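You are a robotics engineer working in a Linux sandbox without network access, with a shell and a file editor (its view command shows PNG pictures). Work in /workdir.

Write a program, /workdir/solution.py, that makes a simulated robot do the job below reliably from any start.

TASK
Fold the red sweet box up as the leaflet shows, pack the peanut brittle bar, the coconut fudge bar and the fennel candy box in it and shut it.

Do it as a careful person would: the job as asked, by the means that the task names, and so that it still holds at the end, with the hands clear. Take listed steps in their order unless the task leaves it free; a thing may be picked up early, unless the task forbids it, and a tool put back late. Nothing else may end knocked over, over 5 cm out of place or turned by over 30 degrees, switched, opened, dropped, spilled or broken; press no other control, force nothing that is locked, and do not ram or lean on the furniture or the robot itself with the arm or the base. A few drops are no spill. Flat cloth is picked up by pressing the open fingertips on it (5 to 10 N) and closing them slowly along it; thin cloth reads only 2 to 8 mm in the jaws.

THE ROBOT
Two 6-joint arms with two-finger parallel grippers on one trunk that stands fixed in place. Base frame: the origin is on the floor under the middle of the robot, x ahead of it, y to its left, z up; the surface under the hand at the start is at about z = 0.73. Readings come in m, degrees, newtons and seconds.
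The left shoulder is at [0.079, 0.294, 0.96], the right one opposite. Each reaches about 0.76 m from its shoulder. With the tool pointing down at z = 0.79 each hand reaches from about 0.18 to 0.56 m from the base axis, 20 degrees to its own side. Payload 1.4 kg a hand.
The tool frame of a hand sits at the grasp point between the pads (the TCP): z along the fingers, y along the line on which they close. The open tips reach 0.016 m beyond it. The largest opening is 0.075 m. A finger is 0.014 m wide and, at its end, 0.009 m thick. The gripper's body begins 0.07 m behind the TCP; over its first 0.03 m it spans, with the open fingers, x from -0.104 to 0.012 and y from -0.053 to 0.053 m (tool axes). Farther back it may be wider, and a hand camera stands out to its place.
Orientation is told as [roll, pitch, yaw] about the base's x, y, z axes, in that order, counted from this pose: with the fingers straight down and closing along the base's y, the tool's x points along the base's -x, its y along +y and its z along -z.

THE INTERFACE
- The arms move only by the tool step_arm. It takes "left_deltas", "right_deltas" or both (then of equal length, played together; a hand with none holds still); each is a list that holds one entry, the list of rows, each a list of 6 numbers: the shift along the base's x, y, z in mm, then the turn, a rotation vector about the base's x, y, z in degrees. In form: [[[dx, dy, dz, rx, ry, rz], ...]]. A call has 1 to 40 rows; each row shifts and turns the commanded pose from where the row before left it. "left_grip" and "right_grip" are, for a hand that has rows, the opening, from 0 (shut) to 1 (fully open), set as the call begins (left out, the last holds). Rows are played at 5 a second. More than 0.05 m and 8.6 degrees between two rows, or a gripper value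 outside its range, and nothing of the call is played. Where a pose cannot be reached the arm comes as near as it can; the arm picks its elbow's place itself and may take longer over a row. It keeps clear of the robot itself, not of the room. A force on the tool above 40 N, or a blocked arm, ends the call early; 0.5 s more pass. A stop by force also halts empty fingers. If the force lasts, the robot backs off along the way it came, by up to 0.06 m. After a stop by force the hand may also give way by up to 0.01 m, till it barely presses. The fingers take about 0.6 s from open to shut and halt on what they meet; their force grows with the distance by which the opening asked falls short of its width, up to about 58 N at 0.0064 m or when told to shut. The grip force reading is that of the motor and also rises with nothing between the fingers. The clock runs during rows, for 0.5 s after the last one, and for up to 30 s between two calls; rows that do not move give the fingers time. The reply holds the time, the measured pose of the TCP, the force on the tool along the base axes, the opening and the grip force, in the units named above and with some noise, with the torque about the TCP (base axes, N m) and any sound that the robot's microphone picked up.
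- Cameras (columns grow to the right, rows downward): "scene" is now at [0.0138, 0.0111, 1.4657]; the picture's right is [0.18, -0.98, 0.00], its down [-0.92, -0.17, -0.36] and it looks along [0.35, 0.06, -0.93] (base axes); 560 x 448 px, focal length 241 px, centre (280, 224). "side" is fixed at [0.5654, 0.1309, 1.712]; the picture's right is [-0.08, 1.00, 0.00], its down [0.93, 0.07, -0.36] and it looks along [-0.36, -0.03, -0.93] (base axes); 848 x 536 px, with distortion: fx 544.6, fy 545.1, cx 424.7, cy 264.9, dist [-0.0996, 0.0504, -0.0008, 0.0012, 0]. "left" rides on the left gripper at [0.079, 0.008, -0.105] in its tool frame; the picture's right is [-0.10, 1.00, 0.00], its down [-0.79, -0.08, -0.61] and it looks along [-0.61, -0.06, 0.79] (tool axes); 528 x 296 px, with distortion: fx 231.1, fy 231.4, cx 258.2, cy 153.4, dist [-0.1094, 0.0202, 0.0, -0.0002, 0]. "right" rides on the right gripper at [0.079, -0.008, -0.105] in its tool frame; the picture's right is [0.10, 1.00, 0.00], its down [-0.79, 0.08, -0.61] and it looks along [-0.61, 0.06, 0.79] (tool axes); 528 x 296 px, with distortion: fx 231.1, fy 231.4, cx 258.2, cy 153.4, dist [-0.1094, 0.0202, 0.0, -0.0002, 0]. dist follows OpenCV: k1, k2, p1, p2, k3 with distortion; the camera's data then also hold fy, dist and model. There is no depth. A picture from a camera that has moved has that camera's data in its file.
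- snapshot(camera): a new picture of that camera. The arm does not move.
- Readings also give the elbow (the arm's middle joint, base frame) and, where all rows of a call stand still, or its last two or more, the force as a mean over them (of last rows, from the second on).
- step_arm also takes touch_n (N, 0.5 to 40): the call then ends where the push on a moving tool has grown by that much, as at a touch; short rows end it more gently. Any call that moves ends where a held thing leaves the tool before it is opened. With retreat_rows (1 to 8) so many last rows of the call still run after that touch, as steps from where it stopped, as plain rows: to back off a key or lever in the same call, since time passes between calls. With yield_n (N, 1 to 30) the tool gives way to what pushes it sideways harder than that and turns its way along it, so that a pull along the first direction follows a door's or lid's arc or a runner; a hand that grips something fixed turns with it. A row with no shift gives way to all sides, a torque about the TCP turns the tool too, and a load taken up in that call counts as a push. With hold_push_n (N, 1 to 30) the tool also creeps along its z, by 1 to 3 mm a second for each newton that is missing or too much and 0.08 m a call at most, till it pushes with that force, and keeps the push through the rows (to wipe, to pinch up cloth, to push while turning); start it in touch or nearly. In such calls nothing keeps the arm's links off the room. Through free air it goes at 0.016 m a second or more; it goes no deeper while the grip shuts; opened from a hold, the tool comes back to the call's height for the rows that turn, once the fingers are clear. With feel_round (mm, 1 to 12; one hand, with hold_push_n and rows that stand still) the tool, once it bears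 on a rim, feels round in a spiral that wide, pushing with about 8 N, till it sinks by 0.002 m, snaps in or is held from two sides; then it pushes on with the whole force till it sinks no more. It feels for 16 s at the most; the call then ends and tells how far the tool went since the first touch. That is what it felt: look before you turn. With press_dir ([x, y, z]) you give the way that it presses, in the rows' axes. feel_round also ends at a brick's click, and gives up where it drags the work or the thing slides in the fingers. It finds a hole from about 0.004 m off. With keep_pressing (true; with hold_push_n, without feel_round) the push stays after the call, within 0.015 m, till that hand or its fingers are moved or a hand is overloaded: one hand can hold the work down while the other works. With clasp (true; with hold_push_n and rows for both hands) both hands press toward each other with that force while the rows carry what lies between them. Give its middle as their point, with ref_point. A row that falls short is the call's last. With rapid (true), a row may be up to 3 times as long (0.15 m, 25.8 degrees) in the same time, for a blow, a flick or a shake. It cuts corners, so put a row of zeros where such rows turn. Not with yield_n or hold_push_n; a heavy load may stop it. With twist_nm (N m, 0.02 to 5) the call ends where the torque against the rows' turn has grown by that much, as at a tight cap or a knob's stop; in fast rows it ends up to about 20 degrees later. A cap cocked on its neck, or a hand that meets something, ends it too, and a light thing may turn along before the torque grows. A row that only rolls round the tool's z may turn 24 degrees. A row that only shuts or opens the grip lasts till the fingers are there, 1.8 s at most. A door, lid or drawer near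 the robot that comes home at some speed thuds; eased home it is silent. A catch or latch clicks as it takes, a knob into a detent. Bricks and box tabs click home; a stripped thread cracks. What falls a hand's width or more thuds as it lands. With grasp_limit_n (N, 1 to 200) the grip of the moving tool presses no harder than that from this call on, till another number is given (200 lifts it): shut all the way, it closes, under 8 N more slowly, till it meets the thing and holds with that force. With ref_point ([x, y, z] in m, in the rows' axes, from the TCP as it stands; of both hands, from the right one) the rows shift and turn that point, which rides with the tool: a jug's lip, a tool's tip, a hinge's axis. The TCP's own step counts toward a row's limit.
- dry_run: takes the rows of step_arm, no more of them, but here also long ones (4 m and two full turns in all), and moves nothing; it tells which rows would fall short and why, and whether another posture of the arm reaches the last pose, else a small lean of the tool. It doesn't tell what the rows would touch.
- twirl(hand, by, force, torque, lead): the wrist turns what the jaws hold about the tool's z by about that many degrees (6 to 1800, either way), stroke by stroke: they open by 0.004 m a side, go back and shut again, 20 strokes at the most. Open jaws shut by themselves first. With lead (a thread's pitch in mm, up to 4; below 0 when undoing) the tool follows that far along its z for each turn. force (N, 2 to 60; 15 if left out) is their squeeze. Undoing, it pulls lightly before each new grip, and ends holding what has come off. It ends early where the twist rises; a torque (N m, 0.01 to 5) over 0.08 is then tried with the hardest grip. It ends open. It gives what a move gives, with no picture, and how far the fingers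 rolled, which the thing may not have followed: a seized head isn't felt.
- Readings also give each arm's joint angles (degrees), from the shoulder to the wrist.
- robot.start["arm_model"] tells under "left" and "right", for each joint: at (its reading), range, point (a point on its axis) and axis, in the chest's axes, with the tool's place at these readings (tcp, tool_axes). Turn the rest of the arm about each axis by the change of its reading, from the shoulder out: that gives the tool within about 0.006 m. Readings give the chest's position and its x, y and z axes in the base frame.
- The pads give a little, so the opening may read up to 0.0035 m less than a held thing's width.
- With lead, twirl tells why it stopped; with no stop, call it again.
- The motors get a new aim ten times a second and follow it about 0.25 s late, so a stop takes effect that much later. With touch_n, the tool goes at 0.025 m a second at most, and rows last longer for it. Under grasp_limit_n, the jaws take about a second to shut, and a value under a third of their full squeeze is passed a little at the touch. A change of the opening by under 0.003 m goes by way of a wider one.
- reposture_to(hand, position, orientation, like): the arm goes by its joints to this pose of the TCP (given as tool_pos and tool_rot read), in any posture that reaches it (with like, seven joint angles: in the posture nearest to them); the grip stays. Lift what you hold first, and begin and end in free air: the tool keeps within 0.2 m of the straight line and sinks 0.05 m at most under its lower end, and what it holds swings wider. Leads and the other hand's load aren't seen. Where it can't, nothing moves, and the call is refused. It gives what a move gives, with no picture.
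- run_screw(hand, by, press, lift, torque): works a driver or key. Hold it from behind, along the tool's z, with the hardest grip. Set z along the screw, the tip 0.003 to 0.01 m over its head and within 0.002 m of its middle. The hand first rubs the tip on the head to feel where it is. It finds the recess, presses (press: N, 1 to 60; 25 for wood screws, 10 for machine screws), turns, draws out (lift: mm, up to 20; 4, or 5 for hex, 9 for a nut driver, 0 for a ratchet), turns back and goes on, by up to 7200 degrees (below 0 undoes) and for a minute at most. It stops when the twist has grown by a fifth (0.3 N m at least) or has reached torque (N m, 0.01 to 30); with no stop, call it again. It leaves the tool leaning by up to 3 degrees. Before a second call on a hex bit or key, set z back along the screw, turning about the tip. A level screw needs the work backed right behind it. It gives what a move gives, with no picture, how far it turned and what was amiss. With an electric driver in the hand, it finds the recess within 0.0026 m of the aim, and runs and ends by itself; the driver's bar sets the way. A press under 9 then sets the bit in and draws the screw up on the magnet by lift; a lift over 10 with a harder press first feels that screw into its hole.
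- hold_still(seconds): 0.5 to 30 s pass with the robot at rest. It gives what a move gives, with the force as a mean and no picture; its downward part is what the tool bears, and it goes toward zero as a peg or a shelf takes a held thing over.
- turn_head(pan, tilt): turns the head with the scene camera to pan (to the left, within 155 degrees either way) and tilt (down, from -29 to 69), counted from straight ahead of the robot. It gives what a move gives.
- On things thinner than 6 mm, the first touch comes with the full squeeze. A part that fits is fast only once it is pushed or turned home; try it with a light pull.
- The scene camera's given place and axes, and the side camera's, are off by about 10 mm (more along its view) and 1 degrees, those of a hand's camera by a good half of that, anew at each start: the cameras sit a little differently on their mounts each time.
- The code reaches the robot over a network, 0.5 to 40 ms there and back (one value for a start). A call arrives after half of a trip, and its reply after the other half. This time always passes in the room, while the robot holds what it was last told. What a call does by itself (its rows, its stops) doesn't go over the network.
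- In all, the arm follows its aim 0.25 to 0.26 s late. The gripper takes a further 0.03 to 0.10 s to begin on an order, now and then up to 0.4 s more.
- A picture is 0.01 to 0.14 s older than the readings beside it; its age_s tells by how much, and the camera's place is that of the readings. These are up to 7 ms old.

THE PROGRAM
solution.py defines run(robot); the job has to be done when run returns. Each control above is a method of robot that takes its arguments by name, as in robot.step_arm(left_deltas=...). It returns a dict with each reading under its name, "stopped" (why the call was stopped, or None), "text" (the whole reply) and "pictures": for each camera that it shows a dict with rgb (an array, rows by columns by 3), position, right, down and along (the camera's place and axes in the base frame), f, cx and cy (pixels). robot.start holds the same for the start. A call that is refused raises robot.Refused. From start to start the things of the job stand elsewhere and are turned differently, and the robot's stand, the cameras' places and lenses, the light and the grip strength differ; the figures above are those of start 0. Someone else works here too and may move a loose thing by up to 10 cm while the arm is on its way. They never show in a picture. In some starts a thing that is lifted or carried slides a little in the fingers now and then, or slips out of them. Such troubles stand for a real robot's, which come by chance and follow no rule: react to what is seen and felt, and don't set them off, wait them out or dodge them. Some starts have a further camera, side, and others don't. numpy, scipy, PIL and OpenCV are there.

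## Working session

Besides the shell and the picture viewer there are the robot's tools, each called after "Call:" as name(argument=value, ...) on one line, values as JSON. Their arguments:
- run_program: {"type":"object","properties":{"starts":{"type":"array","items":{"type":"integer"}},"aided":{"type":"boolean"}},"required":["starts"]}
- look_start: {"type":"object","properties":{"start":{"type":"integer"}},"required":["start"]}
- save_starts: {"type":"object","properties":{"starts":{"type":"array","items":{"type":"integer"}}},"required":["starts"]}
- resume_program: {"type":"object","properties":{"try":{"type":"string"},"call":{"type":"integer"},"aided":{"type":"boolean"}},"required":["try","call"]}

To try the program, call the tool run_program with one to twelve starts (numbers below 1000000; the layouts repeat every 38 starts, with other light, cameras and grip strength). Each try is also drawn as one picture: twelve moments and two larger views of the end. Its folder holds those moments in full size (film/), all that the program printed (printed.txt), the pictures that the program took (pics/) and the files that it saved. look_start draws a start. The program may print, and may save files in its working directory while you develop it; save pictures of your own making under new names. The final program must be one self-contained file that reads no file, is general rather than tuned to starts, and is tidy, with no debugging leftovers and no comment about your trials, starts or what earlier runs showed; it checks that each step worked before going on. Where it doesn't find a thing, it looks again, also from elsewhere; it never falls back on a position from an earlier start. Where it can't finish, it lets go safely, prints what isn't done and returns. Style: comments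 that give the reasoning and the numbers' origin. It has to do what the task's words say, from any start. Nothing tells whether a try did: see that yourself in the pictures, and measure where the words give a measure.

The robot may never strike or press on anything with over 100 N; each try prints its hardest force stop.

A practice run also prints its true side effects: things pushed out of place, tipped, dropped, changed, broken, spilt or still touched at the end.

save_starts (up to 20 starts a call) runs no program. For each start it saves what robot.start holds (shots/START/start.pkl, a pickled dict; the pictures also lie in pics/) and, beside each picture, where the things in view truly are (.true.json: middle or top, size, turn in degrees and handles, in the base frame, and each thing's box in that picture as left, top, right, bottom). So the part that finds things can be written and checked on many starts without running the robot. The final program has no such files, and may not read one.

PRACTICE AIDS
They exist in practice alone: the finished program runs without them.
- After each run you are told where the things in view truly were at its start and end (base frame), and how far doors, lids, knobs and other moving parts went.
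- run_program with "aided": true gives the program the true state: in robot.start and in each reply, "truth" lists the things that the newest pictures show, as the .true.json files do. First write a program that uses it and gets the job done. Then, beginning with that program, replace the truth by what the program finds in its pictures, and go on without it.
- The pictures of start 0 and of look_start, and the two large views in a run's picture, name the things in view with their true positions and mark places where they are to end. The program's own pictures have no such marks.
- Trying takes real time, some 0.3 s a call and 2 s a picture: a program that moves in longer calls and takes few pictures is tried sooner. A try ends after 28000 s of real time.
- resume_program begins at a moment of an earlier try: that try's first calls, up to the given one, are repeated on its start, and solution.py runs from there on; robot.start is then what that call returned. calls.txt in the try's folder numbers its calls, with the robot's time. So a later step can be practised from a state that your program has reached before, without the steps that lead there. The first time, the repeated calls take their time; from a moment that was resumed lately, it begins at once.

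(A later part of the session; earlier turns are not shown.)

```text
start 447: the program ran to its end; ended at 1775 s after 941 calls; force stops 2, the hardest at 42 N; side effects: none; picture: runs/106_start447/film.png
truly, at the start (base frame, m): red sweet box middle [0.422, -0.118, 0.731], turned -94.0 degrees; peanut brittle bar middle [0.376, 0.279, 0.738], turned -89.0 degrees; red sweet box inside top [0.426, -0.119, 0.733], turned -94.0 degrees; coconut fudge bar middle [0.517, 0.198, 0.738], turned -96.0 degrees; fennel candy box middle [0.589, 0.071, 0.739], turned 132.0 degrees; red sweet box front wall middle [0.331, -0.112, 0.731], turned to 0.0 degrees (shut 90.0, open 0.0); red sweet box right front ear middle [0.324, -0.229, 0.731], turned to -0.0 degrees (shut 90.0, open 0.0); red sweet box right outer wall middle [0.414, -0.244, 0.731], turned to -0.0 degrees (shut 90.0, open 0.0); red sweet box right wall top middle [0.411, -0.28, 0.731], turned to 0.0 degrees (shut 90.0, open 0.0); red sweet box back wall middle [0.513, -0.124, 0.731], turned to -0.0 degrees (shut 90.0, open 0.0); red sweet box left front ear middle [0.339, 0.003, 0.731], turned to -0.0 degrees (shut 90.0, open 0.0); red sweet box right back ear middle [0.504, -0.24, 0.731], turned to 0.0 degrees (shut 90.0, open 0.0); red sweet box right inner wall middle [0.409, -0.315, 0.731], turned to 0.0 degrees (shut 90.0, open 0.0); red sweet box left outer wall middle [0.43, 0.007, 0.731], turned to -0.0 degrees (shut 90.0, open 0.0); red sweet box left wall top middle [0.432, 0.043, 0.731], turned to 0.0 degrees (shut 90.0, open 0.0); red sweet box left back ear middle [0.519, -0.008, 0.731], turned to 0.0 degrees (shut 90.0, open 0.0)
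truly, at the end (base frame, m): red sweet box middle [0.41, 0.016, 0.731], turned -82.0 degrees; peanut brittle bar middle [0.403, 0.016, 0.741], turned 97.0 degrees; red sweet box inside top [0.414, 0.016, 0.733], turned -82.0 degrees; coconut fudge bar middle [0.401, 0.016, 0.757], turned -83.0 degrees; fennel candy box middle [0.407, 0.021, 0.775], turned 99.0 degrees; red sweet box lid middle [0.414, 0.016, 0.794], turned to 95.0 degrees (shut 90.0, open 0.0); red sweet box left wall top middle [0.398, 0.105, 0.797], turned to 83.5 degrees (shut 90.0, open 0.0); red sweet box front wall middle [0.352, 0.008, 0.764], turned to 91.0 degrees (shut 90.0, open 0.0); red sweet box tuck flap middle [0.356, 0.009, 0.763], turned to 84.3 degrees (shut 90.0, open 0.0); red sweet box right wall top middle [0.421, -0.074, 0.797], turned to 81.8 degrees (shut 90.0, open 0.0); red sweet box left lid wing middle [0.404, 0.094, 0.77], turned to 100.3 degrees (shut 90.0, open 0.0); red sweet box left inner wall middle [0.398, 0.101, 0.765], turned to 95.8 degrees (shut 90.0, open 0.0); red sweet box left front ear middle [0.366, 0.101, 0.762], turned to 89.5 degrees (shut 90.0, open 0.0); red sweet box left outer wall middle [0.397, 0.109, 0.764], turned to 89.6 degrees (shut 90.0, open 0.0); red sweet box right lid wing middle [0.425, -0.061, 0.77], turned to 100.1 degrees (shut 90.0, open 0.0); red sweet box back wall middle [0.47, 0.024, 0.764], turned to 87.3 degrees (shut 90.0, open 0.0)
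truly, parts that move: red sweet box front wall turns from 90 (shut) to 0 (open) degrees: 0 at the start, 0 to 152.8 on the way, 91 at the end; red sweet box right front ear turns from 90 (shut) to 0 (open) degrees: -0 at the start, -45.8 to 152.8 on the way, 89.5 at the end; red sweet box right outer wall turns from 90 (shut) to 0 (open) degrees: -0 at the start, -1 to 90.4 on the way, 89.6 at the end; red sweet box right wall top turns from 90 (shut) to 0 (open) degrees: 0 at the start, -1.3 to 98.3 on the way, 81.8 at the end; red sweet box back wall turns from 90 (shut) to 0 (open) degrees: -0 at the start, -0.1 to 148.6 on the way, 87.3 at the end; red sweet box left front ear turns from 90 (shut) to 0 (open) degrees: -0 at the start, -45.8 to 151.3 on the way, 89.5 at the end; red sweet box right back ear turns from 90 (shut) to 0 (open) degrees: 0 at the start, -26 to 154.4 on the way, 89.5 at the end; red sweet box right inner wall turns from 90 (shut) to 0 (open) degrees: 0 at the start, 0 to 110.9 on the way, 97.5 at the end
2 (('wide', 0), None, -25, 12)
survey():1 front():5 back():3 ear(1,back):1 ear(1,front):1 ear(-1,back):1 ear(-1,front):1 side(-1):4 side(1):6 pack(peanutbri:1 pack(coconutfu:1 pack(fennelcan:1 wing(1):1 wing(-1):1 flap():1 shut_lid():2 troubles 2
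calls 941 clock 1775 real 3558 cpu 300

start 425: the program ran to its end; ended at 2133 s after 1051 calls; force stops 0; side effects: none; picture: runs/106_start425/film.png
truly, at the start (base frame, m): red sweet box middle [0.343, -0.135, 0.731], turned -91.0 degrees; peanut brittle bar middle [0.203, 0.191, 0.738], turned -147.0 degrees; red sweet box inside top [0.347, -0.135, 0.733], turned -91.0 degrees; coconut fudge bar middle [0.346, 0.244, 0.738], turned 168.0 degrees; fennel candy box middle [0.417, 0.146, 0.739], turned 170.0 degrees; red sweet box front wall middle [0.252, -0.133, 0.731], turned to 0.0 degrees (shut 90.0, open 0.0); red sweet box left outer wall middle [0.346, -0.009, 0.731], turned to -0.0 degrees (shut 90.0, open 0.0); red sweet box left front ear middle [0.256, -0.017, 0.731], turned to -0.0 degrees (shut 90.0, open 0.0); red sweet box back wall middle [0.435, -0.137, 0.731], turned to -0.0 degrees (shut 90.0, open 0.0); red sweet box left wall top middle [0.347, 0.026, 0.731], turned to 0.0 degrees (shut 90.0, open 0.0); red sweet box left back ear middle [0.436, -0.021, 0.731], turned to 0.0 degrees (shut 90.0, open 0.0); red sweet box right outer wall middle [0.34, -0.261, 0.731], turned to -0.0 degrees (shut 90.0, open 0.0); red sweet box right front ear middle [0.251, -0.249, 0.731], turned to -0.0 degrees (shut 90.0, open 0.0); red sweet box left inner wall middle [0.348, 0.062, 0.731], turned to 0.0 degrees (shut 90.0, open 0.0); red sweet box right back ear middle [0.431, -0.254, 0.731], turned to 0.0 degrees (shut 90.0, open 0.0); red sweet box right wall top middle [0.34, -0.297, 0.731], turned to 0.0 degrees (shut 90.0, open 0.0)
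truly, at the end (base frame, m): red sweet box middle [0.413, -0.025, 0.731], turned -94.0 degrees; peanut brittle bar middle [0.401, -0.023, 0.741], turned 86.0 degrees; red sweet box inside top [0.417, -0.025, 0.733], turned -94.0 degrees; coconut fudge bar middle [0.399, -0.022, 0.757], turned 86.0 degrees; fennel candy box middle [0.4, -0.022, 0.775], turned 87.0 degrees; red sweet box front wall middle [0.353, -0.02, 0.764], turned to 89.2 degrees (shut 90.0, open 0.0); red sweet box tuck flap middle [0.356, -0.021, 0.763], turned to 88.4 degrees (shut 90.0, open 0.0); red sweet box right front ear middle [0.373, -0.112, 0.763], turned to 89.5 degrees (shut 90.0, open 0.0); red sweet box right wall top middle [0.406, -0.115, 0.797], turned to 82.8 degrees (shut 90.0, open 0.0); red sweet box lid middle [0.413, -0.025, 0.794], turned to 91.2 degrees (shut 90.0, open 0.0); red sweet box right lid wing middle [0.408, -0.101, 0.771], turned to 102.8 degrees (shut 90.0, open 0.0); red sweet box right inner wall middle [0.406, -0.111, 0.765], turned to 96.5 degrees (shut 90.0, open 0.0); red sweet box right outer wall middle [0.406, -0.118, 0.764], turned to 89.6 degrees (shut 90.0, open 0.0); red sweet box right back ear middle [0.438, -0.117, 0.762], turned to 89.5 degrees (shut 90.0, open 0.0); red sweet box left front ear middle [0.386, 0.068, 0.763], turned to 89.5 degrees (shut 90.0, open 0.0); red sweet box left wall top middle [0.419, 0.065, 0.797], turned to 81.7 degrees (shut 90.0, open 0.0)
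truly, parts that move: red sweet box front wall turns from 90 (shut) to 0 (open) degrees: 0 at the start, 0 to 153.2 on the way, 89.2 at the end; red sweet box left outer wall turns from 90 (shut) to 0 (open) degrees: -0 at the start, -0.1 to 90.4 on the way, 89.6 at the end; red sweet box left front ear turns from 90 (shut) to 0 (open) degrees: -0 at the start, -47 to 149.4 on the way, 89.5 at the end; red sweet box back wall turns from 90 (shut) to 0 (open) degrees: -0 at the start, -0.1 to 148.1 on the way, 91.1 at the end; red sweet box left wall top turns from 90 (shut) to 0 (open) degrees: 0 at the start, -2.8 to 98.4 on the way, 81.7 at the end; red sweet box left back ear turns from 90 (shut) to 0 (open) degrees: 0 at the start, -27.8 to 159 on the way, 89.5 at the end; red sweet box right outer wall turns from 90 (shut) to 0 (open) degrees: -0 at the start, -0.3 to 90.4 on the way, 89.6 at the end; red sweet box right front ear turns from 90 (shut) to 0 (open) degrees: -0 at the start, -47 to 150.2 on the way, 89.5 at the end
9 (('lift', 1.5), ('abort', 56), -25, 0)
survey():1 front():4 back():3 ear(1,back):1 ear(1,front):1 ear(-1,back):1 ear(-1,front):1 side(-1):6 side(1):5 pack(peanutbri:2 pack(coconutfu:1 pack(fennelcan:1 wing(1):4 wing(-1):1 flap():1 shut_lid():3 troubles 3
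calls 1051 clock 2133 real 4503 cpu 563
```

```bash
cd /workdir && ls && cat solution.py | head -5 && wc -l src/*.py solution_103.py
```

```text
__pycache__
a.txt
b.txt
build.py
built.py
core.py
dev.py
dp.py
e.py
e103.py
e104.py
e105.py
e1_walls.py
ed.py
exp.py
f0.txt
f1.txt
f12.txt
f13.txt
f16.txt
f17.txt
f18.txt
f2.txt
f21.txt
f22.txt
f23.txt
f24.txt
f25.txt
f26.txt
f27.txt
f28.txt
f3.txt
f31.txt
f34.txt
f35.txt
f4.txt
f7.txt
fake.py
fake0.py
fake2.py
feas.py
ff.sh
geo.py
lg.py
lib0.py
lk.py
model.py
mont.py
p93.py
pics
plan.py
runs
s381.png
s381b.png
sheet381.py
shots
solution.py
solution_097stub.py
solution_103.py
solution_dev.py
src
src_091
src_092
src_095
src_097
src_102
src_103
start0
survey.py
t1.py
t10.py
t11.py
t12.py
t13.py
t14.py
t15.py
t16.py
t17.py
t18.py
t19.py
t2.py
t20.py
t21.py
t22.py
t23.py
t24.py
t25.py
t26.py
t27.py
t28.py
t29.py
t3.py
t30.py
t31.py
t32.py
t33.py
t34.py
t35.py
t36.py
t37.py
t38.py
t381.png
t381.py
t39.py
t4.py
t40.py
t41.py
t42.py
t43.py
t44.py
t45.py
t46.py
t47.py
t48.py
t49.py
t5.py
t50.py
t51.py
t52.py
t6.py
t60.py
t61.py
t62.py
t63.py
t64.py
t65.py
t66.py
t67.py
t68.py
t69.py
t7.py
t70.py
t71.py
t72.py
t73.py
t8.py
t80.py
t81.py
t82.py
t83.py
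t84.py
t85.py
t9.py
t90.py
t91.py
tickets
v
vis0.py
vw.py
import sys; sys.path.insert(0,'/workdir')
from exp import *
run=main(faulty)
   180 src/10_geometry.py
   100 src/20_blank.py
   163 src/30_arm.py
   339 src/40_hand.py
   389 src/50_sight.py
   338 src/60_job.py
   358 src/70_place.py
   196 src/75_sweets.py
   556 src/80_fold.py
    48 src/90_run.py
  2640 solution_103.py
  5307 total
```

```bash
cd /workdir && cp solution_103.py solution.py && diff -r src_103 src; cat lg.py
```

```text
diff -r src_103/40_hand.py src/40_hand.py
27a28
> CORNER = np.array([6, 0, 16.])      # the edge of the fingertips that is lowest when the hand leans toward its camera
diff -r src_103/70_place.py src/70_place.py
47c47
<     """The poses that a hand has to take at the box, those in which it presses hard, and whether the other holds it."""
---
>     """The poses that a hand has to take at the box, those in which it presses hard, and those of a hand holding it."""
49,50c49,50
<     def __init__(self, hand, poses, pressing=(), held=False):
<         self.hand, self.held = hand, held
---
>     def __init__(self, hand, poses, pressing=(), holding=()):
>         self.hand, self.holding = hand, holding
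52,53c52
<         if held:
<             self.poses += [(hand.other, pose, 0) for pose in holding_poses(ASIDE, hand.job.angles)]
---
>         self.poses += [(hand.other, pose, 0) for pose in holding]
88c87
<     if needs.held:
---
>     if len(needs.holding):
219c218,219
<     place, needs = best_place(job, [Needs(job.hands[side], poses, pressing, held) for side in sides])
---
>     holding = holding_poses(ASIDE, job.angles) if held else ()
>     place, needs = best_place(job, [Needs(job.hands[side], poses, pressing, holding) for side in sides])
230a231,246
> 
> 
> def pin(job, poses):
>     """A half shut lid leaves no room to grip the front wall, so shut fingertips press the box down by its corner,
>     where it stands. Returns the other hand, which is to take the poses."""
>     pins = [at((86, -56, 66), rz(-swing) @ tilted(58, 0, 90), CORNER) for swing in (10, 25, 40, 55)]
>     choices = [Needs(hand, poses, holding=(over(pose), pose)) for hand in job.hands.values() for pose in pins]
>     needs = max(choices, key=lambda needs: rate(job, place_of(job.box)[None], needs)[0])
>     holder, (above, pose) = needs.hand.other, needs.holding
>     job.let_go()
>     holder.clear_way()
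>     holder.approach(above, 0)
>     job.fresh, holder.holding = False, 'corner'
>     holder.move(moved(pose, 9 * Z), step=12)
>     holder.move(pose, force=8, point=CORNER, step=4)
>     return needs.hand
diff -r src_103/80_fold.py src/80_fold.py
7d6
< CORNER = np.array([6, 0, 16.])      # the edge of the fingertips that is lowest when the hand leans toward its camera
383a383
> BACK = -30
385c385
< SHUT, JAMMED = {'lid': 90, 'flap': 88}, {'lid': 12, 'flap': 66}
---
> SHUT, JAMMED, BUCKLED = {'lid': 90, 'flap': 88}, {'lid': 12, 'flap': 66}, {'lid': 28, 'flap': 20}
420a421
>     """The jaws press the upright lid down as they bend the flap: friction with the table is all that holds the box."""
425,427c426,428
<     # A lid that stands ajar is bent back as well, for only an upright one can be tucked in. That would tip a loose box.
<     ajar, start = job.angles['lid'] > AJAR, (job.angles['lid'], job.angles['flap'])
<     end, rest = ((-start[0] / 2 - 6, 88), (0, start[1])) if ajar else ((-6, 88), (0, 48))
---
>     if job.angles['lid'] > AJAR:
>         return raise_lid(job)
>     start, end, rest = (job.angles['lid'], job.angles['flap']), (-6, 88), (0, 48)
429c430,433
<     hand = arrange(job, poses if ajar else poses + shutting_poses(), held=ajar)
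---
>     hand = arrange(job, poses + shutting_poses())
>     if fold_flap in job.done:                               # friction was not enough
>         hand = pin(job, poses)
>     job.done.append(fold_flap)
432c436
<     hand.expect({'lid': rest[0], 'flap': rest[1]})
---
>     hand.expect({'lid': 0, 'flap': 48}, BUCKLED)
435,437c439,441
<     hand.move(force=0 if ajar else 6)
<     bend(hand, pose_at, start, end, vector(0, 2, -1) if ajar else 6)
<     job.wait(6 if ajar else 3)
---
>     hand.move(force=6)
>     bend(hand, pose_at, start, end, 6)
>     job.wait(3)
439a444
>     job.let_go()
445a451,470
> def raise_lid(job):
>     """Only an upright lid can be folded and tucked in, so one that stands ajar is pushed back by the flap's tip."""
>     def pose_at(lid):
>         tip = on_flap(job.angles['back'], lid, job.angles['flap'], 59)
>         pitch = np.clip(.6 * (70 - lid - job.angles['flap']), 0, 45)        # the steeper the flap, the longer the reach
>         return at(tip - 18 * Z, rx(pitch) @ tilted(35, 0, 90), CORNER - 9 * Y)
> 
>     start, end = job.angles['lid'], BACK
>     before = moved(pose_at(start), -14 * Y)
>     above = moved(before, 55 * Z)
>     hand = pin(job, [above, before, pose_at(end)])
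>     hand.approach(above, 0)
>     hand.expect({'lid': 0, 'flap': job.angles['flap']})
>     hand.move(before, step=12)
>     bend(hand, pose_at, start, end, 0)
>     job.wait(4)
>     hand.move(above, step=12)
>     job.let_go()
> 
> 
526,527c551,552
<     elif job.angles['lid'] > AJAR and job.done[-2:] != [fold_flap] * 2:
<         step = fold_flap
---
>     elif job.angles['lid'] > AJAR and job.done[-2:] != [raise_lid] * 2:
>         step = raise_lid
diff -r src_103/90_run.py src/90_run.py
18c18
<     yield 'fold the tuck flap', past('flap', 35), partial(fold_flap, job), 6
---
>     yield 'fold the tuck flap', past('flap', 35), partial(fold_flap, job), 8
"""lg.py run start [from [to]] : filtered log"""
import sys,re
run,start=sys.argv[1:3]; a=[int(x) for x in sys.argv[3:] if x.isdigit()]
for l in open(f'runs/{int(run):03d}_start{start}/log.txt'):
    m=re.match(r'(\d+) ',l); n=int(m.group(1)) if m else None
    l=re.sub(r'\[ +','[',re.sub(r' +',' ',l)).replace('. ',' ').replace('.]',']').replace('-0 ','0 ').replace('-0]','0]').replace(' F[0 0 0]','').replace(' t0','').replace(' | box',' |')
    if a:
        if n is not None and a[0]<=n<=(a[1] if len(a)>1 else 1e9): print(l[:200],end='' if len(l)<=200 else '\n')
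    elif re.search('TROUBLE|LOOK|STAGE|NOTE|PLACE|DRY|Error',l): print(l[:200],end='' if len(l)<=200 else '\n')
```

```bash
cd /workdir && python3 lg.py 106 445 | tail -40; echo ------; python3 lg.py 106 436 | tail -45
```

```text
519 1086s LOOK 1v 189 0.85 0.018 UNSOUND cpu1.3 [411.4 57.5 11.6] err [-1.1 0 -0.1] {'front ear': -4, 'left front ear': -4} 
522 1089s LOOK 2v 373 0.88 0.009 cpu1.1 [411.4 57.5 11.6] err [0 0.2 0 ] {} 
532 1114s NOTE stopped in row 3 (left hand): the held thing left the tool; the commanded pose is now the measured one {'stopped in row 3 (left hand)': 'the held thing left the tool; the commanded pose
536 1120s NOTE stopped in row 3 (left hand): the held thing left the tool; the commanded pose is now the measured one {'stopped in row 3 (left hand)': 'the held thing left the tool; the commanded pose
552 1141s LOOK 2v 330 0.80 0.007 cpu5.1 [413.4 55.5 11.6] err [1.1 0.6 -0.6] {'left top': 5} 
552 1141s PLACE [414.2 54.5 11 ] left [12]
556 1154s NOTE {'heard': 'click, click'}
557 1156s NOTE stopped in row 5 (left hand): the force on the tool passed its limit at 43 N (the readings are from after the stop); the commanded pose is now the measured one {'stopped in row 5 (left 
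557 1156s TROUBLE Trouble('stopped in row 5 (left hand): the force on the tool passed its limit at 43 N (the readings are from after the stop); the commanded pose is now the measured one') ['counted:1
573 1176s LOOK 2v 446 0.83 0.003 cpu3.5 [413.4 55.5 11.6] err [-0.2 -0.2 -0.1] {'left inner': -118} WRONG
573 1176s PLACE [413.2 55.7 11.5] left [11.9]
582 1196s LOOK 1v 166 0.73 0.006 cpu0.7 [413.4 55.5 11.6] err [0 1.5 -0.8] {'front ear': -5} 
604 1228s LOOK 2v 304 0.76 0.011 cpu6.7 [415.5 53.6 10.6] err [1.2 1 -0.7] {'front ear': -5, 'left front ear': -5, 'left top': 6} 
604 1228s STAGE fold_side(1)
604 1228s PLACE [416.7 52.5 9.9] right [12]
618 1260s LOOK 1v 185 0.84 0.009 cpu0.7 [415.4 54.6 9.6] err [-0.2 -1.7 0.5] {'front': -5} 
637 1293s LOOK 2v 377 0.79 0.003 cpu0.3 [414.5 54.5 9.6] err [0.1 -1.7 0.4] {'front': -4} 
637 1293s PLACE [412.8 54.1 10 ] right [12]
656 1330s LOOK 2v 415 0.81 0.004 cpu1.3 [414.5 54.5 9.6] err [0.2 -2.1 0.3] {'front': -4} 
656 1330s PLACE [412.4 54 10 ] right [12]
684 1393s LOOK 2v 338 0.81 0.002 cpu2.5 [414.4 55.5 9.6] err [-0.9 -0.3 -0.2] {} 
684 1393s PLACE [405 60 6] right [12]
692 1412s LOOK 1v 187 0.75 0.000 cpu0.7 [403.4 56.4 5.6] err [-0.4 -0.7 0.3] {} 
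708 1444s LOOK 2v 387 0.77 0.002 cpu0.3 [401.4 55.4 4.6] err [-0.7 -0.5 0.7] {'front ear': 4} 
708 1444s PLACE [400.9 56 5.3] right [12]
720 1470s NOTE stopped in row 3 (right hand): the held thing left the tool; the commanded pose is now the measured one {'stopped in row 3 (right hand)': 'the held thing left the tool; the commanded po
726 1479s NOTE {'heard': 'click, click'}
735 1489s LOOK 2v 218 0.82 0.001 cpu1.5 [403.5 54.4 5.6] err [-1.5 0.5 0.7] {'front ear': 4} 
735 1489s STAGE pack(peanutbrittlebar)
735 1489s PLACE [405 40 30] left [12]
745 1510s LOOK 1v 208 0.74 0.016 UNSOUND cpu0.9 [399.6 43.4 29.6] err [1.1 0.6 -0.8] {'top': -4} 
748 1514s LOOK 2v 377 0.74 0.008 cpu0.1 [399.6 43.4 29.6] err [1.2 0.8 -0.8] {'top': -4} 
759 1531s TROUBLE Trouble('the jaws missed the peanut brittle bar') ['counted:128', 'pack:2071', 'transfer:1960']
767 1540s LOOK 1v 193 0.80 0.006 cpu0.1 [399.6 43.4 29.6] err [1.3 2.2 -1.1] {'flap': 5, 'top': -4} 
767 1540s PLACE [402.1 43.3 28.5] left [11.7]
773 1550s PLACE [402.1 43.3 28.5] left [11.7]
779 1562s PLACE [402.1 43.3 28.5] left [11.7]
785 1575s PLACE [402.1 43.3 28.5] left [11.7]
791 1586s PLACE [402.1 43.3 28.5] left [11.7]
797 1597s PLACE [402.1 43.3 28.5] left [11.7]
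------
694 1269s LOOK 1v 190 0.75 0.001 cpu0.8 [359.3 -44.8 9.9] err [2.6 1.1 -0.9] {'flap': 9, 'left wing': 6} WRONG
697 1272s LOOK 2v 309 0.68 0.014 cpu1.3 [359.3 -44.8 9.9] err [1.1 -0.3 -0.3] {'flap': 8, 'left wing': 7} WRONG
697 1272s STAGE pack(coconutfudgebar)
697 1272s PLACE [359.3 -45.9 9.6] left [10.2]
719 1308s LOOK 1v 172 0.83 0.001 cpu1.3 [359.3 -44.8 9.9] err [1.5 -1.1 0.2] {'flap': 4} 
719 1308s STAGE pack(fennelcandybox)
719 1308s PLACE [358.5 -46.4 10.1] left [6.1]
741 1351s LOOK 1v 177 0.85 0.005 cpu0.1 [359.3 -44.8 9.9] err [0.4 0 0.3] {} 
741 1351s STAGE fold_wing(1)
741 1351s PLACE [360 -20 0] right [12]
758 1371s LOOK 1v 105 0.71 0.000 cpu1.1 [385.3 -75.8 -2.1] err [-1.4 -0.6 -0.1] {} 
782 1407s LOOK 2v 330 0.68 0.002 cpu5.9 [386.3 -76.8 -1.1] err [-0.9 0.3 0.6] {'flap': 4} 
782 1407s STAGE fold_wing(-1)
782 1407s PLACE [360 -80 6] left [12]
798 1434s LOOK 1v 148 0.80 0.013 cpu0.1 [366.2 -78.8 1.9] err [0 1.3 -0.4] {} 
801 1437s LOOK 2v 347 0.80 0.002 cpu0.2 [366.2 -78.8 1.9] err [0.5 0.2 -0.7] {'lid': 5} 
812 1457s LOOK 1v 153 0.77 0.000 cpu0.1 [366.2 -79.8 0.9] err [0.6 -1.7 0.2] {} 
837 1496s LOOK 2v 269 0.70 0.001 cpu2.8 [366.2 -81.8 0.9] err [-1 0.8 -0.9] {} 
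837 1496s PLACE [330 -100 0] left [12]
845 1511s LOOK 1v 171 0.76 0.000 cpu0.1 [329.2 -101.7 1.9] err [2.1 -0.6 -1.1] {'lid': 4, 'left wing': -15} WRONG
867 1544s LOOK 2v 302 0.76 0.001 cpu0.3 [329.2 -102.7 0.9] err [-0.3 0.3 0.1] {'lid': 5} 
867 1544s STAGE fold_flap()
867 1544s PLACE [315 -100 6] left [12]
877 1565s LOOK 1v 191 0.73 0.001 cpu0.6 [319.2 -101.7 6.9] err [-2.7 -2.1 0.3] {'back': -5, 'lid': 8} 
895 1596s LOOK 2v 455 0.80 0.000 cpu6.8 [317.2 -103.7 6.9] err [-0.7 0.7 -0.4] {'lid': 4, 'left wing': -15} WRONG
895 1596s STAGE shut_lid()
895 1596s PLACE [317.8 -102.9 6.5] left [12]
905 1626s TROUBLE Trouble('injected') ['counted:128', 'shut_lid:2632', 'tuck_lid:2584']
916 1636s LOOK 2v 80 0.47 0.005 UNSOUND cpu11.7 [301.3 -60.6 34.9] err [1 0.8 0.8] {'lid': 67, 'flap': -33, 'left wing': -15} 
919 1651s LOOK 3v 192 0.49 0.029 UNSOUND cpu16.6 [300.3 -59.6 31.9] err [1 -0.8 -0.4] {'left wing': -23} 
922 1670s LOOK 4v 161 0.28 0.027 UNSOUND cpu38.8 [368.3 -58.8 20.9] err [-22.3 -63 11.8] {'front': 21, 'lid': 42, 'flap': -10, 'left wing': -27} 
925 1703s LOOK 3v 51 0.11 0.050 UNSOUND cpu27.7 [369.3 -58.8 19.9] err [-10.1 -55.8 -3.1] {'back': -5, 'lid': 64, 'flap': 20, 'left wing': -15} 
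928 1733s LOOK 4v 113 0.30 0.113 UNSOUND cpu30.8 [369.3 -58.8 19.9] err [-0.2 2 0.3] {'front': -5, 'back': -5, 'lid': 22, 'left wing': -32} 
931 1766s LOOK 3v 191 0.71 0.004 cpu12.9 [369.3 -58.8 19.9] err [0.2 0.1 0.5] {'front': 16, 'left wing': -28} WRONG
954 1822s LOOK 2v 395 0.72 0.000 cpu6.1 [372.3 -61.8 21.9] err [-1 1.2 0 ] {} 
954 1822s PLACE [373 -60.4 21.9] left [12]
985 1883s LOOK 2v 164 0.74 0.000 cpu6.7 [394.3 -52.8 21.9] err [0.5 -1.4 -0.2] {'lid': -9} WRONG
1006 1935s LOOK 2v 229 0.88 0.000 cpu1.7 [402.3 -67.8 29.9] err [0.5 -0.2 -0.6] {'left wing': 13} WRONG
1029 1982s LOOK 2v 325 0.74 0.000 cpu12.0 [410.3 -67.9 33.9] err [-1.3 0 -0.1] {'lid': 4} 
1029 1982s PLACE [409.6 -66.7 33.7] left [12]
1060 2049s LOOK 2v 116 0.47 0.021 UNSOUND cpu18.8 [452.3 -48 23.9] err [-5.4 -8 10.3] {'lid': 6} 
1063 2070s LOOK 3v 209 0.51 0.017 UNSOUND cpu25.9 [452.3 -48 23.9] err [0.3 -1.2 -0.3] {} 
1066 2102s LOOK 4v 254 0.43 0.015 UNSOUND cpu46.5 [452.3 -48 23.9] err [0.6 -21.7 -0.2] {'left wing': 5} 
1069 2136s LOOK 3v 312 0.77 0.002 cpu31.2 [452.3 -48 23.9] err [1 -1.3 -0.3] {'front': -6, 'left wing': 4} 
1090 2209s LOOK 2v 339 0.75 0.000 cpu2.2 [452.3 -48 23.9] err [-0.2 -0.1 -0.6] {} 
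```

```bash
cd /workdir && sed -n 378,556p src/80_fold.py; cat src/90_run.py
```

```text
    return side in job.locked


# ---- steps 6 and 7: wings, flap and lid

BACK = -30
AJAR, TUCKED = 24, 62       # angles of the lid: past the second, the flap's tip is below the rim of the front wall
SHUT, JAMMED, BUCKLED = {'lid': 90, 'flap': 88}, {'lid': 12, 'flap': 66}, {'lid': 28, 'flap': 20}
UNTUCKED = {'lid': 35, 'flap': 66}, {'lid': 48, 'flap': 66}


def fold_wing(job, side):
    """One finger sweeps the wing round from behind; the jaws then squeeze it flat on the lid."""
    def turn():
        return rx(job.angles['back'] - 90) @ tilted(62, 0, 90)

    def pose_at(angle):
        # At first the push bends the lid forward with the wing.
        angles = {'back': job.angles['back'] + 4 * max(cos(angle), 0), 'lid': 8 * cos(max(angle, 0)), 'wing': angle}
        return touch('wing', angles, (128, 181), turn(), 55)

    def squeezing():
        return at(put(panel('lid', {'back': job.angles['back']}), vector(42, 181, 5)), turn())

    poses = [moved(backed(pose_at(-30), 40), 30 * X), pose_at(-30), pose_at(50), pose_at(135), squeezing()]
    hand = arrange(job, poses, [side], held=True)
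    start = min(hand.angles['wing'] - 30, 20)
    hand.approach(moved(backed(pose_at(start), 40), 30 * X), 55)
    hand.expect({'wing': 100})
    hand.move(pose_at(start), step=15)
    push = 4
    for end in (20, 50, 90, 135):
        direction = -vector(sin(end), cos(end), 0)
        hand.move(*map(pose_at, ramp(start, end, 4)), force=push * direction, point=fingertip(55), step=12)
        start, push = end, hand.insist(fingertip(55), direction)
    hand.move(squeezing(), force=0, grip=0, wait=4)
    job.wait(4)
    hand.move(grip=60, wait=2)
    hand.move(moved(hand.there(), (75, -10, 0)), step=15)
    hand.move(backed(hand.there(), 40))


def fold_flap(job):
    """The jaws press the upright lid down as they bend the flap: friction with the table is all that holds the box."""
    def pose_at(lid, flap):
        angles = {'back': job.angles['back'], 'lid': lid, 'flap': flap}
        return pinch('flap', angles, (0, 271.5), rx(-90) @ tilted(35, 0, 90))

    if job.angles['lid'] > AJAR:
        return raise_lid(job)
    start, end, rest = (job.angles['lid'], job.angles['flap']), (-6, 88), (0, 48)
    poses = [moved(backed(pose_at(*start), 40), 25 * Z), pose_at(*start), pose_at(*end)]
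    hand = arrange(job, poses + shutting_poses())
    if fold_flap in job.done:                               # friction was not enough
        hand = pin(job, poses)
    job.done.append(fold_flap)
    start = job.angles['lid'], job.angles['flap']
    hand.approach(moved(backed(pose_at(*start), 40), 25 * Z), 40)
    hand.expect({'lid': 0, 'flap': 48}, BUCKLED)
    hand.move(backed(pose_at(*start), 30), pose_at(*start), step=15)
    shut_jaws(hand)
    hand.move(force=6)
    bend(hand, pose_at, start, end, 6)
    job.wait(3)
    bend(hand, pose_at, end, rest, 0)
    release(hand, 34, 55)
    job.let_go()


def on_flap(back, lid, flap, reach):
    return put(panel('flap', {'back': back, 'lid': lid, 'flap': flap}), vector(0, 238.5 + reach, 0))


def raise_lid(job):
    """Only an upright lid can be folded and tucked in, so one that stands ajar is pushed back by the flap's tip."""
    def pose_at(lid):
        tip = on_flap(job.angles['back'], lid, job.angles['flap'], 59)
        pitch = np.clip(.6 * (70 - lid - job.angles['flap']), 0, 45)        # the steeper the flap, the longer the reach
        return at(tip - 18 * Z, rx(pitch) @ tilted(35, 0, 90), CORNER - 9 * Y)

    start, end = job.angles['lid'], BACK
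    before = moved(pose_at(start), -14 * Y)
    above = moved(before, 55 * Z)
    hand = pin(job, [above, before, pose_at(end)])
    hand.approach(above, 0)
    hand.expect({'lid': 0, 'flap': job.angles['flap']})
    hand.move(before, step=12)
    bend(hand, pose_at, start, end, 0)
    job.wait(4)
    hand.move(above, step=12)
    job.let_go()


def roof(lid, reach, pitch):
    """The pose and opening with the fingertips on the roof that the lid makes with the flap, folded to 114."""
    front, top = on_flap(90, lid, 114, reach), panel('lid', {'back': 90, 'lid': lid})
    across = vector(0, cos(pitch), sin(pitch))
    width = (top[:3, 3] - front) @ top[:3, 2] / (across @ top[:3, 2])
    return at(front + across * width / 2, rx(pitch) @ tilted(35, 0, 90), CORNER), width


def shutting_poses():
    first = at(on_flap(90, 0, 47, 33), tilted(35, 0, 90), CORNER + 27 * Y)
    return [moved(first, 50 * Z), first, roof(36, 42, 0)[0], roof(66, 39, 14)[0], PRESSING]


REAR = CORNER - Y * OPEN / 2
PRESSING = at((0, 15, 68), tilted(35, 0, 90), REAR)         # the rear one of the open fingers on the shut lid


def tuck_lid(job):
    """One finger bends the flap under the lid, and the two keep it so while they lower the lid. So the flap's tip
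    comes down inside the front wall; then the rear finger presses the lid home."""
    side = RIGHT if job.done.count(tuck_lid) % 2 else LEFT          # where both hands can, they take turns
    hand = arrange(job, shutting_poses(), (side, -side))
    back, lid, flap = (job.angles[name] for name in ('back', 'lid', 'flap'))

    def pose_at(more, flap, width, reach=33):
        return at(on_flap(back, lid + more, flap, reach), tilted(35, 0, 90), CORNER + Y * width / 2)

    hand.approach(moved(pose_at(0, flap, 54), (0, -1, 53)), 54)
    hand.expect(SHUT, *UNTUCKED)
    hand.move(moved(pose_at(0, flap, 54), (0, 4, 8)), step=15)
    hand.move(pose_at(2, max(flap, 65), 54), pose_at(6, 92, 54), force=5, point=CORNER + 27 * Y, step=10)
    hand.move(pose_at(8, 97, 40, 38), grip=40, wait=1)
    pose, width = roof(lid + 12, 42, 0)
    hand.move(pose, force=vector(0, 2.5, -6), point=CORNER, step=6, wait=3)
    for angle, reach, pitch in ((25, 42, 0), (36, 42, 0), (46, 42, 5), (56, 41, 10), (66, 39, 14)):
        if angle > lid + 16:
            pose, width = roof(angle, reach, pitch)
            hand.move(pose, grip=width, force=vector(0, 1.5, -6), point=CORNER, step=8)
            if put(hand.here(), CORNER)[2] > put(pose, CORNER)[2] + 13:     # a free lid holds the hand up by half that
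                hand.expect(JAMMED, *UNTUCKED)
                raise Trouble('the lid has jammed')
    for _ in range(5):
        short = put(hand.here(), CORNER + Y * width / 2)[2] - 72       # lower, the flap is well inside the front wall
        if short < 2:
            break
        hand.move(moved(hand.there(), -min(short + 2, 8) * Z), step=4)
    # The front finger lets go only when the rear one has the lid down at 70 degrees or so. That takes 8 N.
    rear = CORNER - Y * hand.width / 2
    spot = vector(0, min(put(hand.here(), rear)[1], 22), 79)
    hand.move(at(spot, rx(4) @ tilted(35, 0, 90), rear), force=vector(0, -1, -8), point=rear, step=3)
    hand.insist(rear, -Z, 13)
    hand.move(at(spot, tilted(35, 0, 90), REAR), grip=OPEN, step=4)
    press_home(hand)


def press_home(hand):
    hand.move(PRESSING, force=7, point=REAR, step=5)
    hand.insist(REAR, -Z, 12)
    if put(hand.here(), REAR)[2] < 76:
        hand.job.wait(8)
    else:                                                   # the flap stands on the front wall
        hand.expect(*UNTUCKED)
    hand.move(moved(hand.here(), 2 * Z), force=0)
    hand.move(moved(hand.there(), (0, -5, 70)), step=15)


def press_lid(job):
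    """For a lid that is tucked in, but not home. It covers the front wall, so the box stays where it is."""
    poses = moved(PRESSING, np.outer((60, 0), Z))
    hand = max(job.hands.values(), key=lambda hand: hand.ease(hand.world(poses)).min())
    job.let_go()
    hand.clear_way()
    hand.approach(poses[0], OPEN)
    hand.expect(SHUT, *UNTUCKED)
    press_home(hand)


def shut_lid(job):
    if job.angles['lid'] > TUCKED:
        step = press_lid
    elif job.angles['lid'] > AJAR and job.done[-2:] != [raise_lid] * 2:
        step = raise_lid
    else:
        step = tuck_lid
    job.done.append(step)
    step(job)
# ---------------------------------------------------------------------------------------------------- the job

def stages(job):
    """The job in the leaflet's order: each aim, how to tell that it is reached, the step, and how often to try it."""
    def past(name, angle, side=RIGHT):
        return lambda: job.angles[on_side(name, side)] > angle

    yield 'raise the front wall', past('front', 80), partial(fold_front, job), 32
    yield 'raise the back wall', past('back', 84), partial(fold_back, job), 12
    for side, wall in ((RIGHT, 'back'), (RIGHT, 'front'), (LEFT, 'back'), (LEFT, 'front')):
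        yield f'fold in the {wall} ears', past(wall + ' ear', 75, side), partial(fold_ear, job, side, wall), 6
    for side in (LEFT, RIGHT):
        yield 'lock the side walls', partial(side_locked, job, side), partial(fold_side, job, side), 16
    for name in SWEETS:
        yield f'pack the {name}', partial(job.packed.__contains__, name), partial(pack, job, name), 10
    for side in (RIGHT, LEFT):
        yield "fold in the lid's wings", past('wing', 88, side), partial(fold_wing, job, side), 6
    yield 'fold the tuck flap', past('flap', 35), partial(fold_flap, job), 8
    yield 'shut the lid', past('lid', 86), partial(shut_lid, job), 10


def persist(job, aim, reached, step, tries):
    """Look, and take the step again, until its aim is reached. Tells whether it was."""
    job.awkward = []
    for attempt in range(tries + 1):
        try:
            if job.tints:
                job.look()
            if reached():
                return True
            if attempt < tries:
                step()
        except (Trouble, ValueError) as trouble:        # the latter where a picture leaves a fit nothing to work on
            print(f'Trying to {aim}: {trouble}')
            if isinstance(trouble, OutOfReach) and job.tints:
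                job.awkward.append(place_of(job.box))
            job.recover()
    return False


def run(robot):
    job = Job(robot)
    todo = [('find the blank and the sweets', lambda: job.fresh, job.survey, 3), *stages(job)]
    while todo and persist(job, *todo[0]):
        todo.pop(0)
    job.recover()
    left = ', '.join(dict.fromkeys(aim for aim, *_ in todo))
    print(f'Not done: {left}.' if todo else 'The box is packed and shut.')
```

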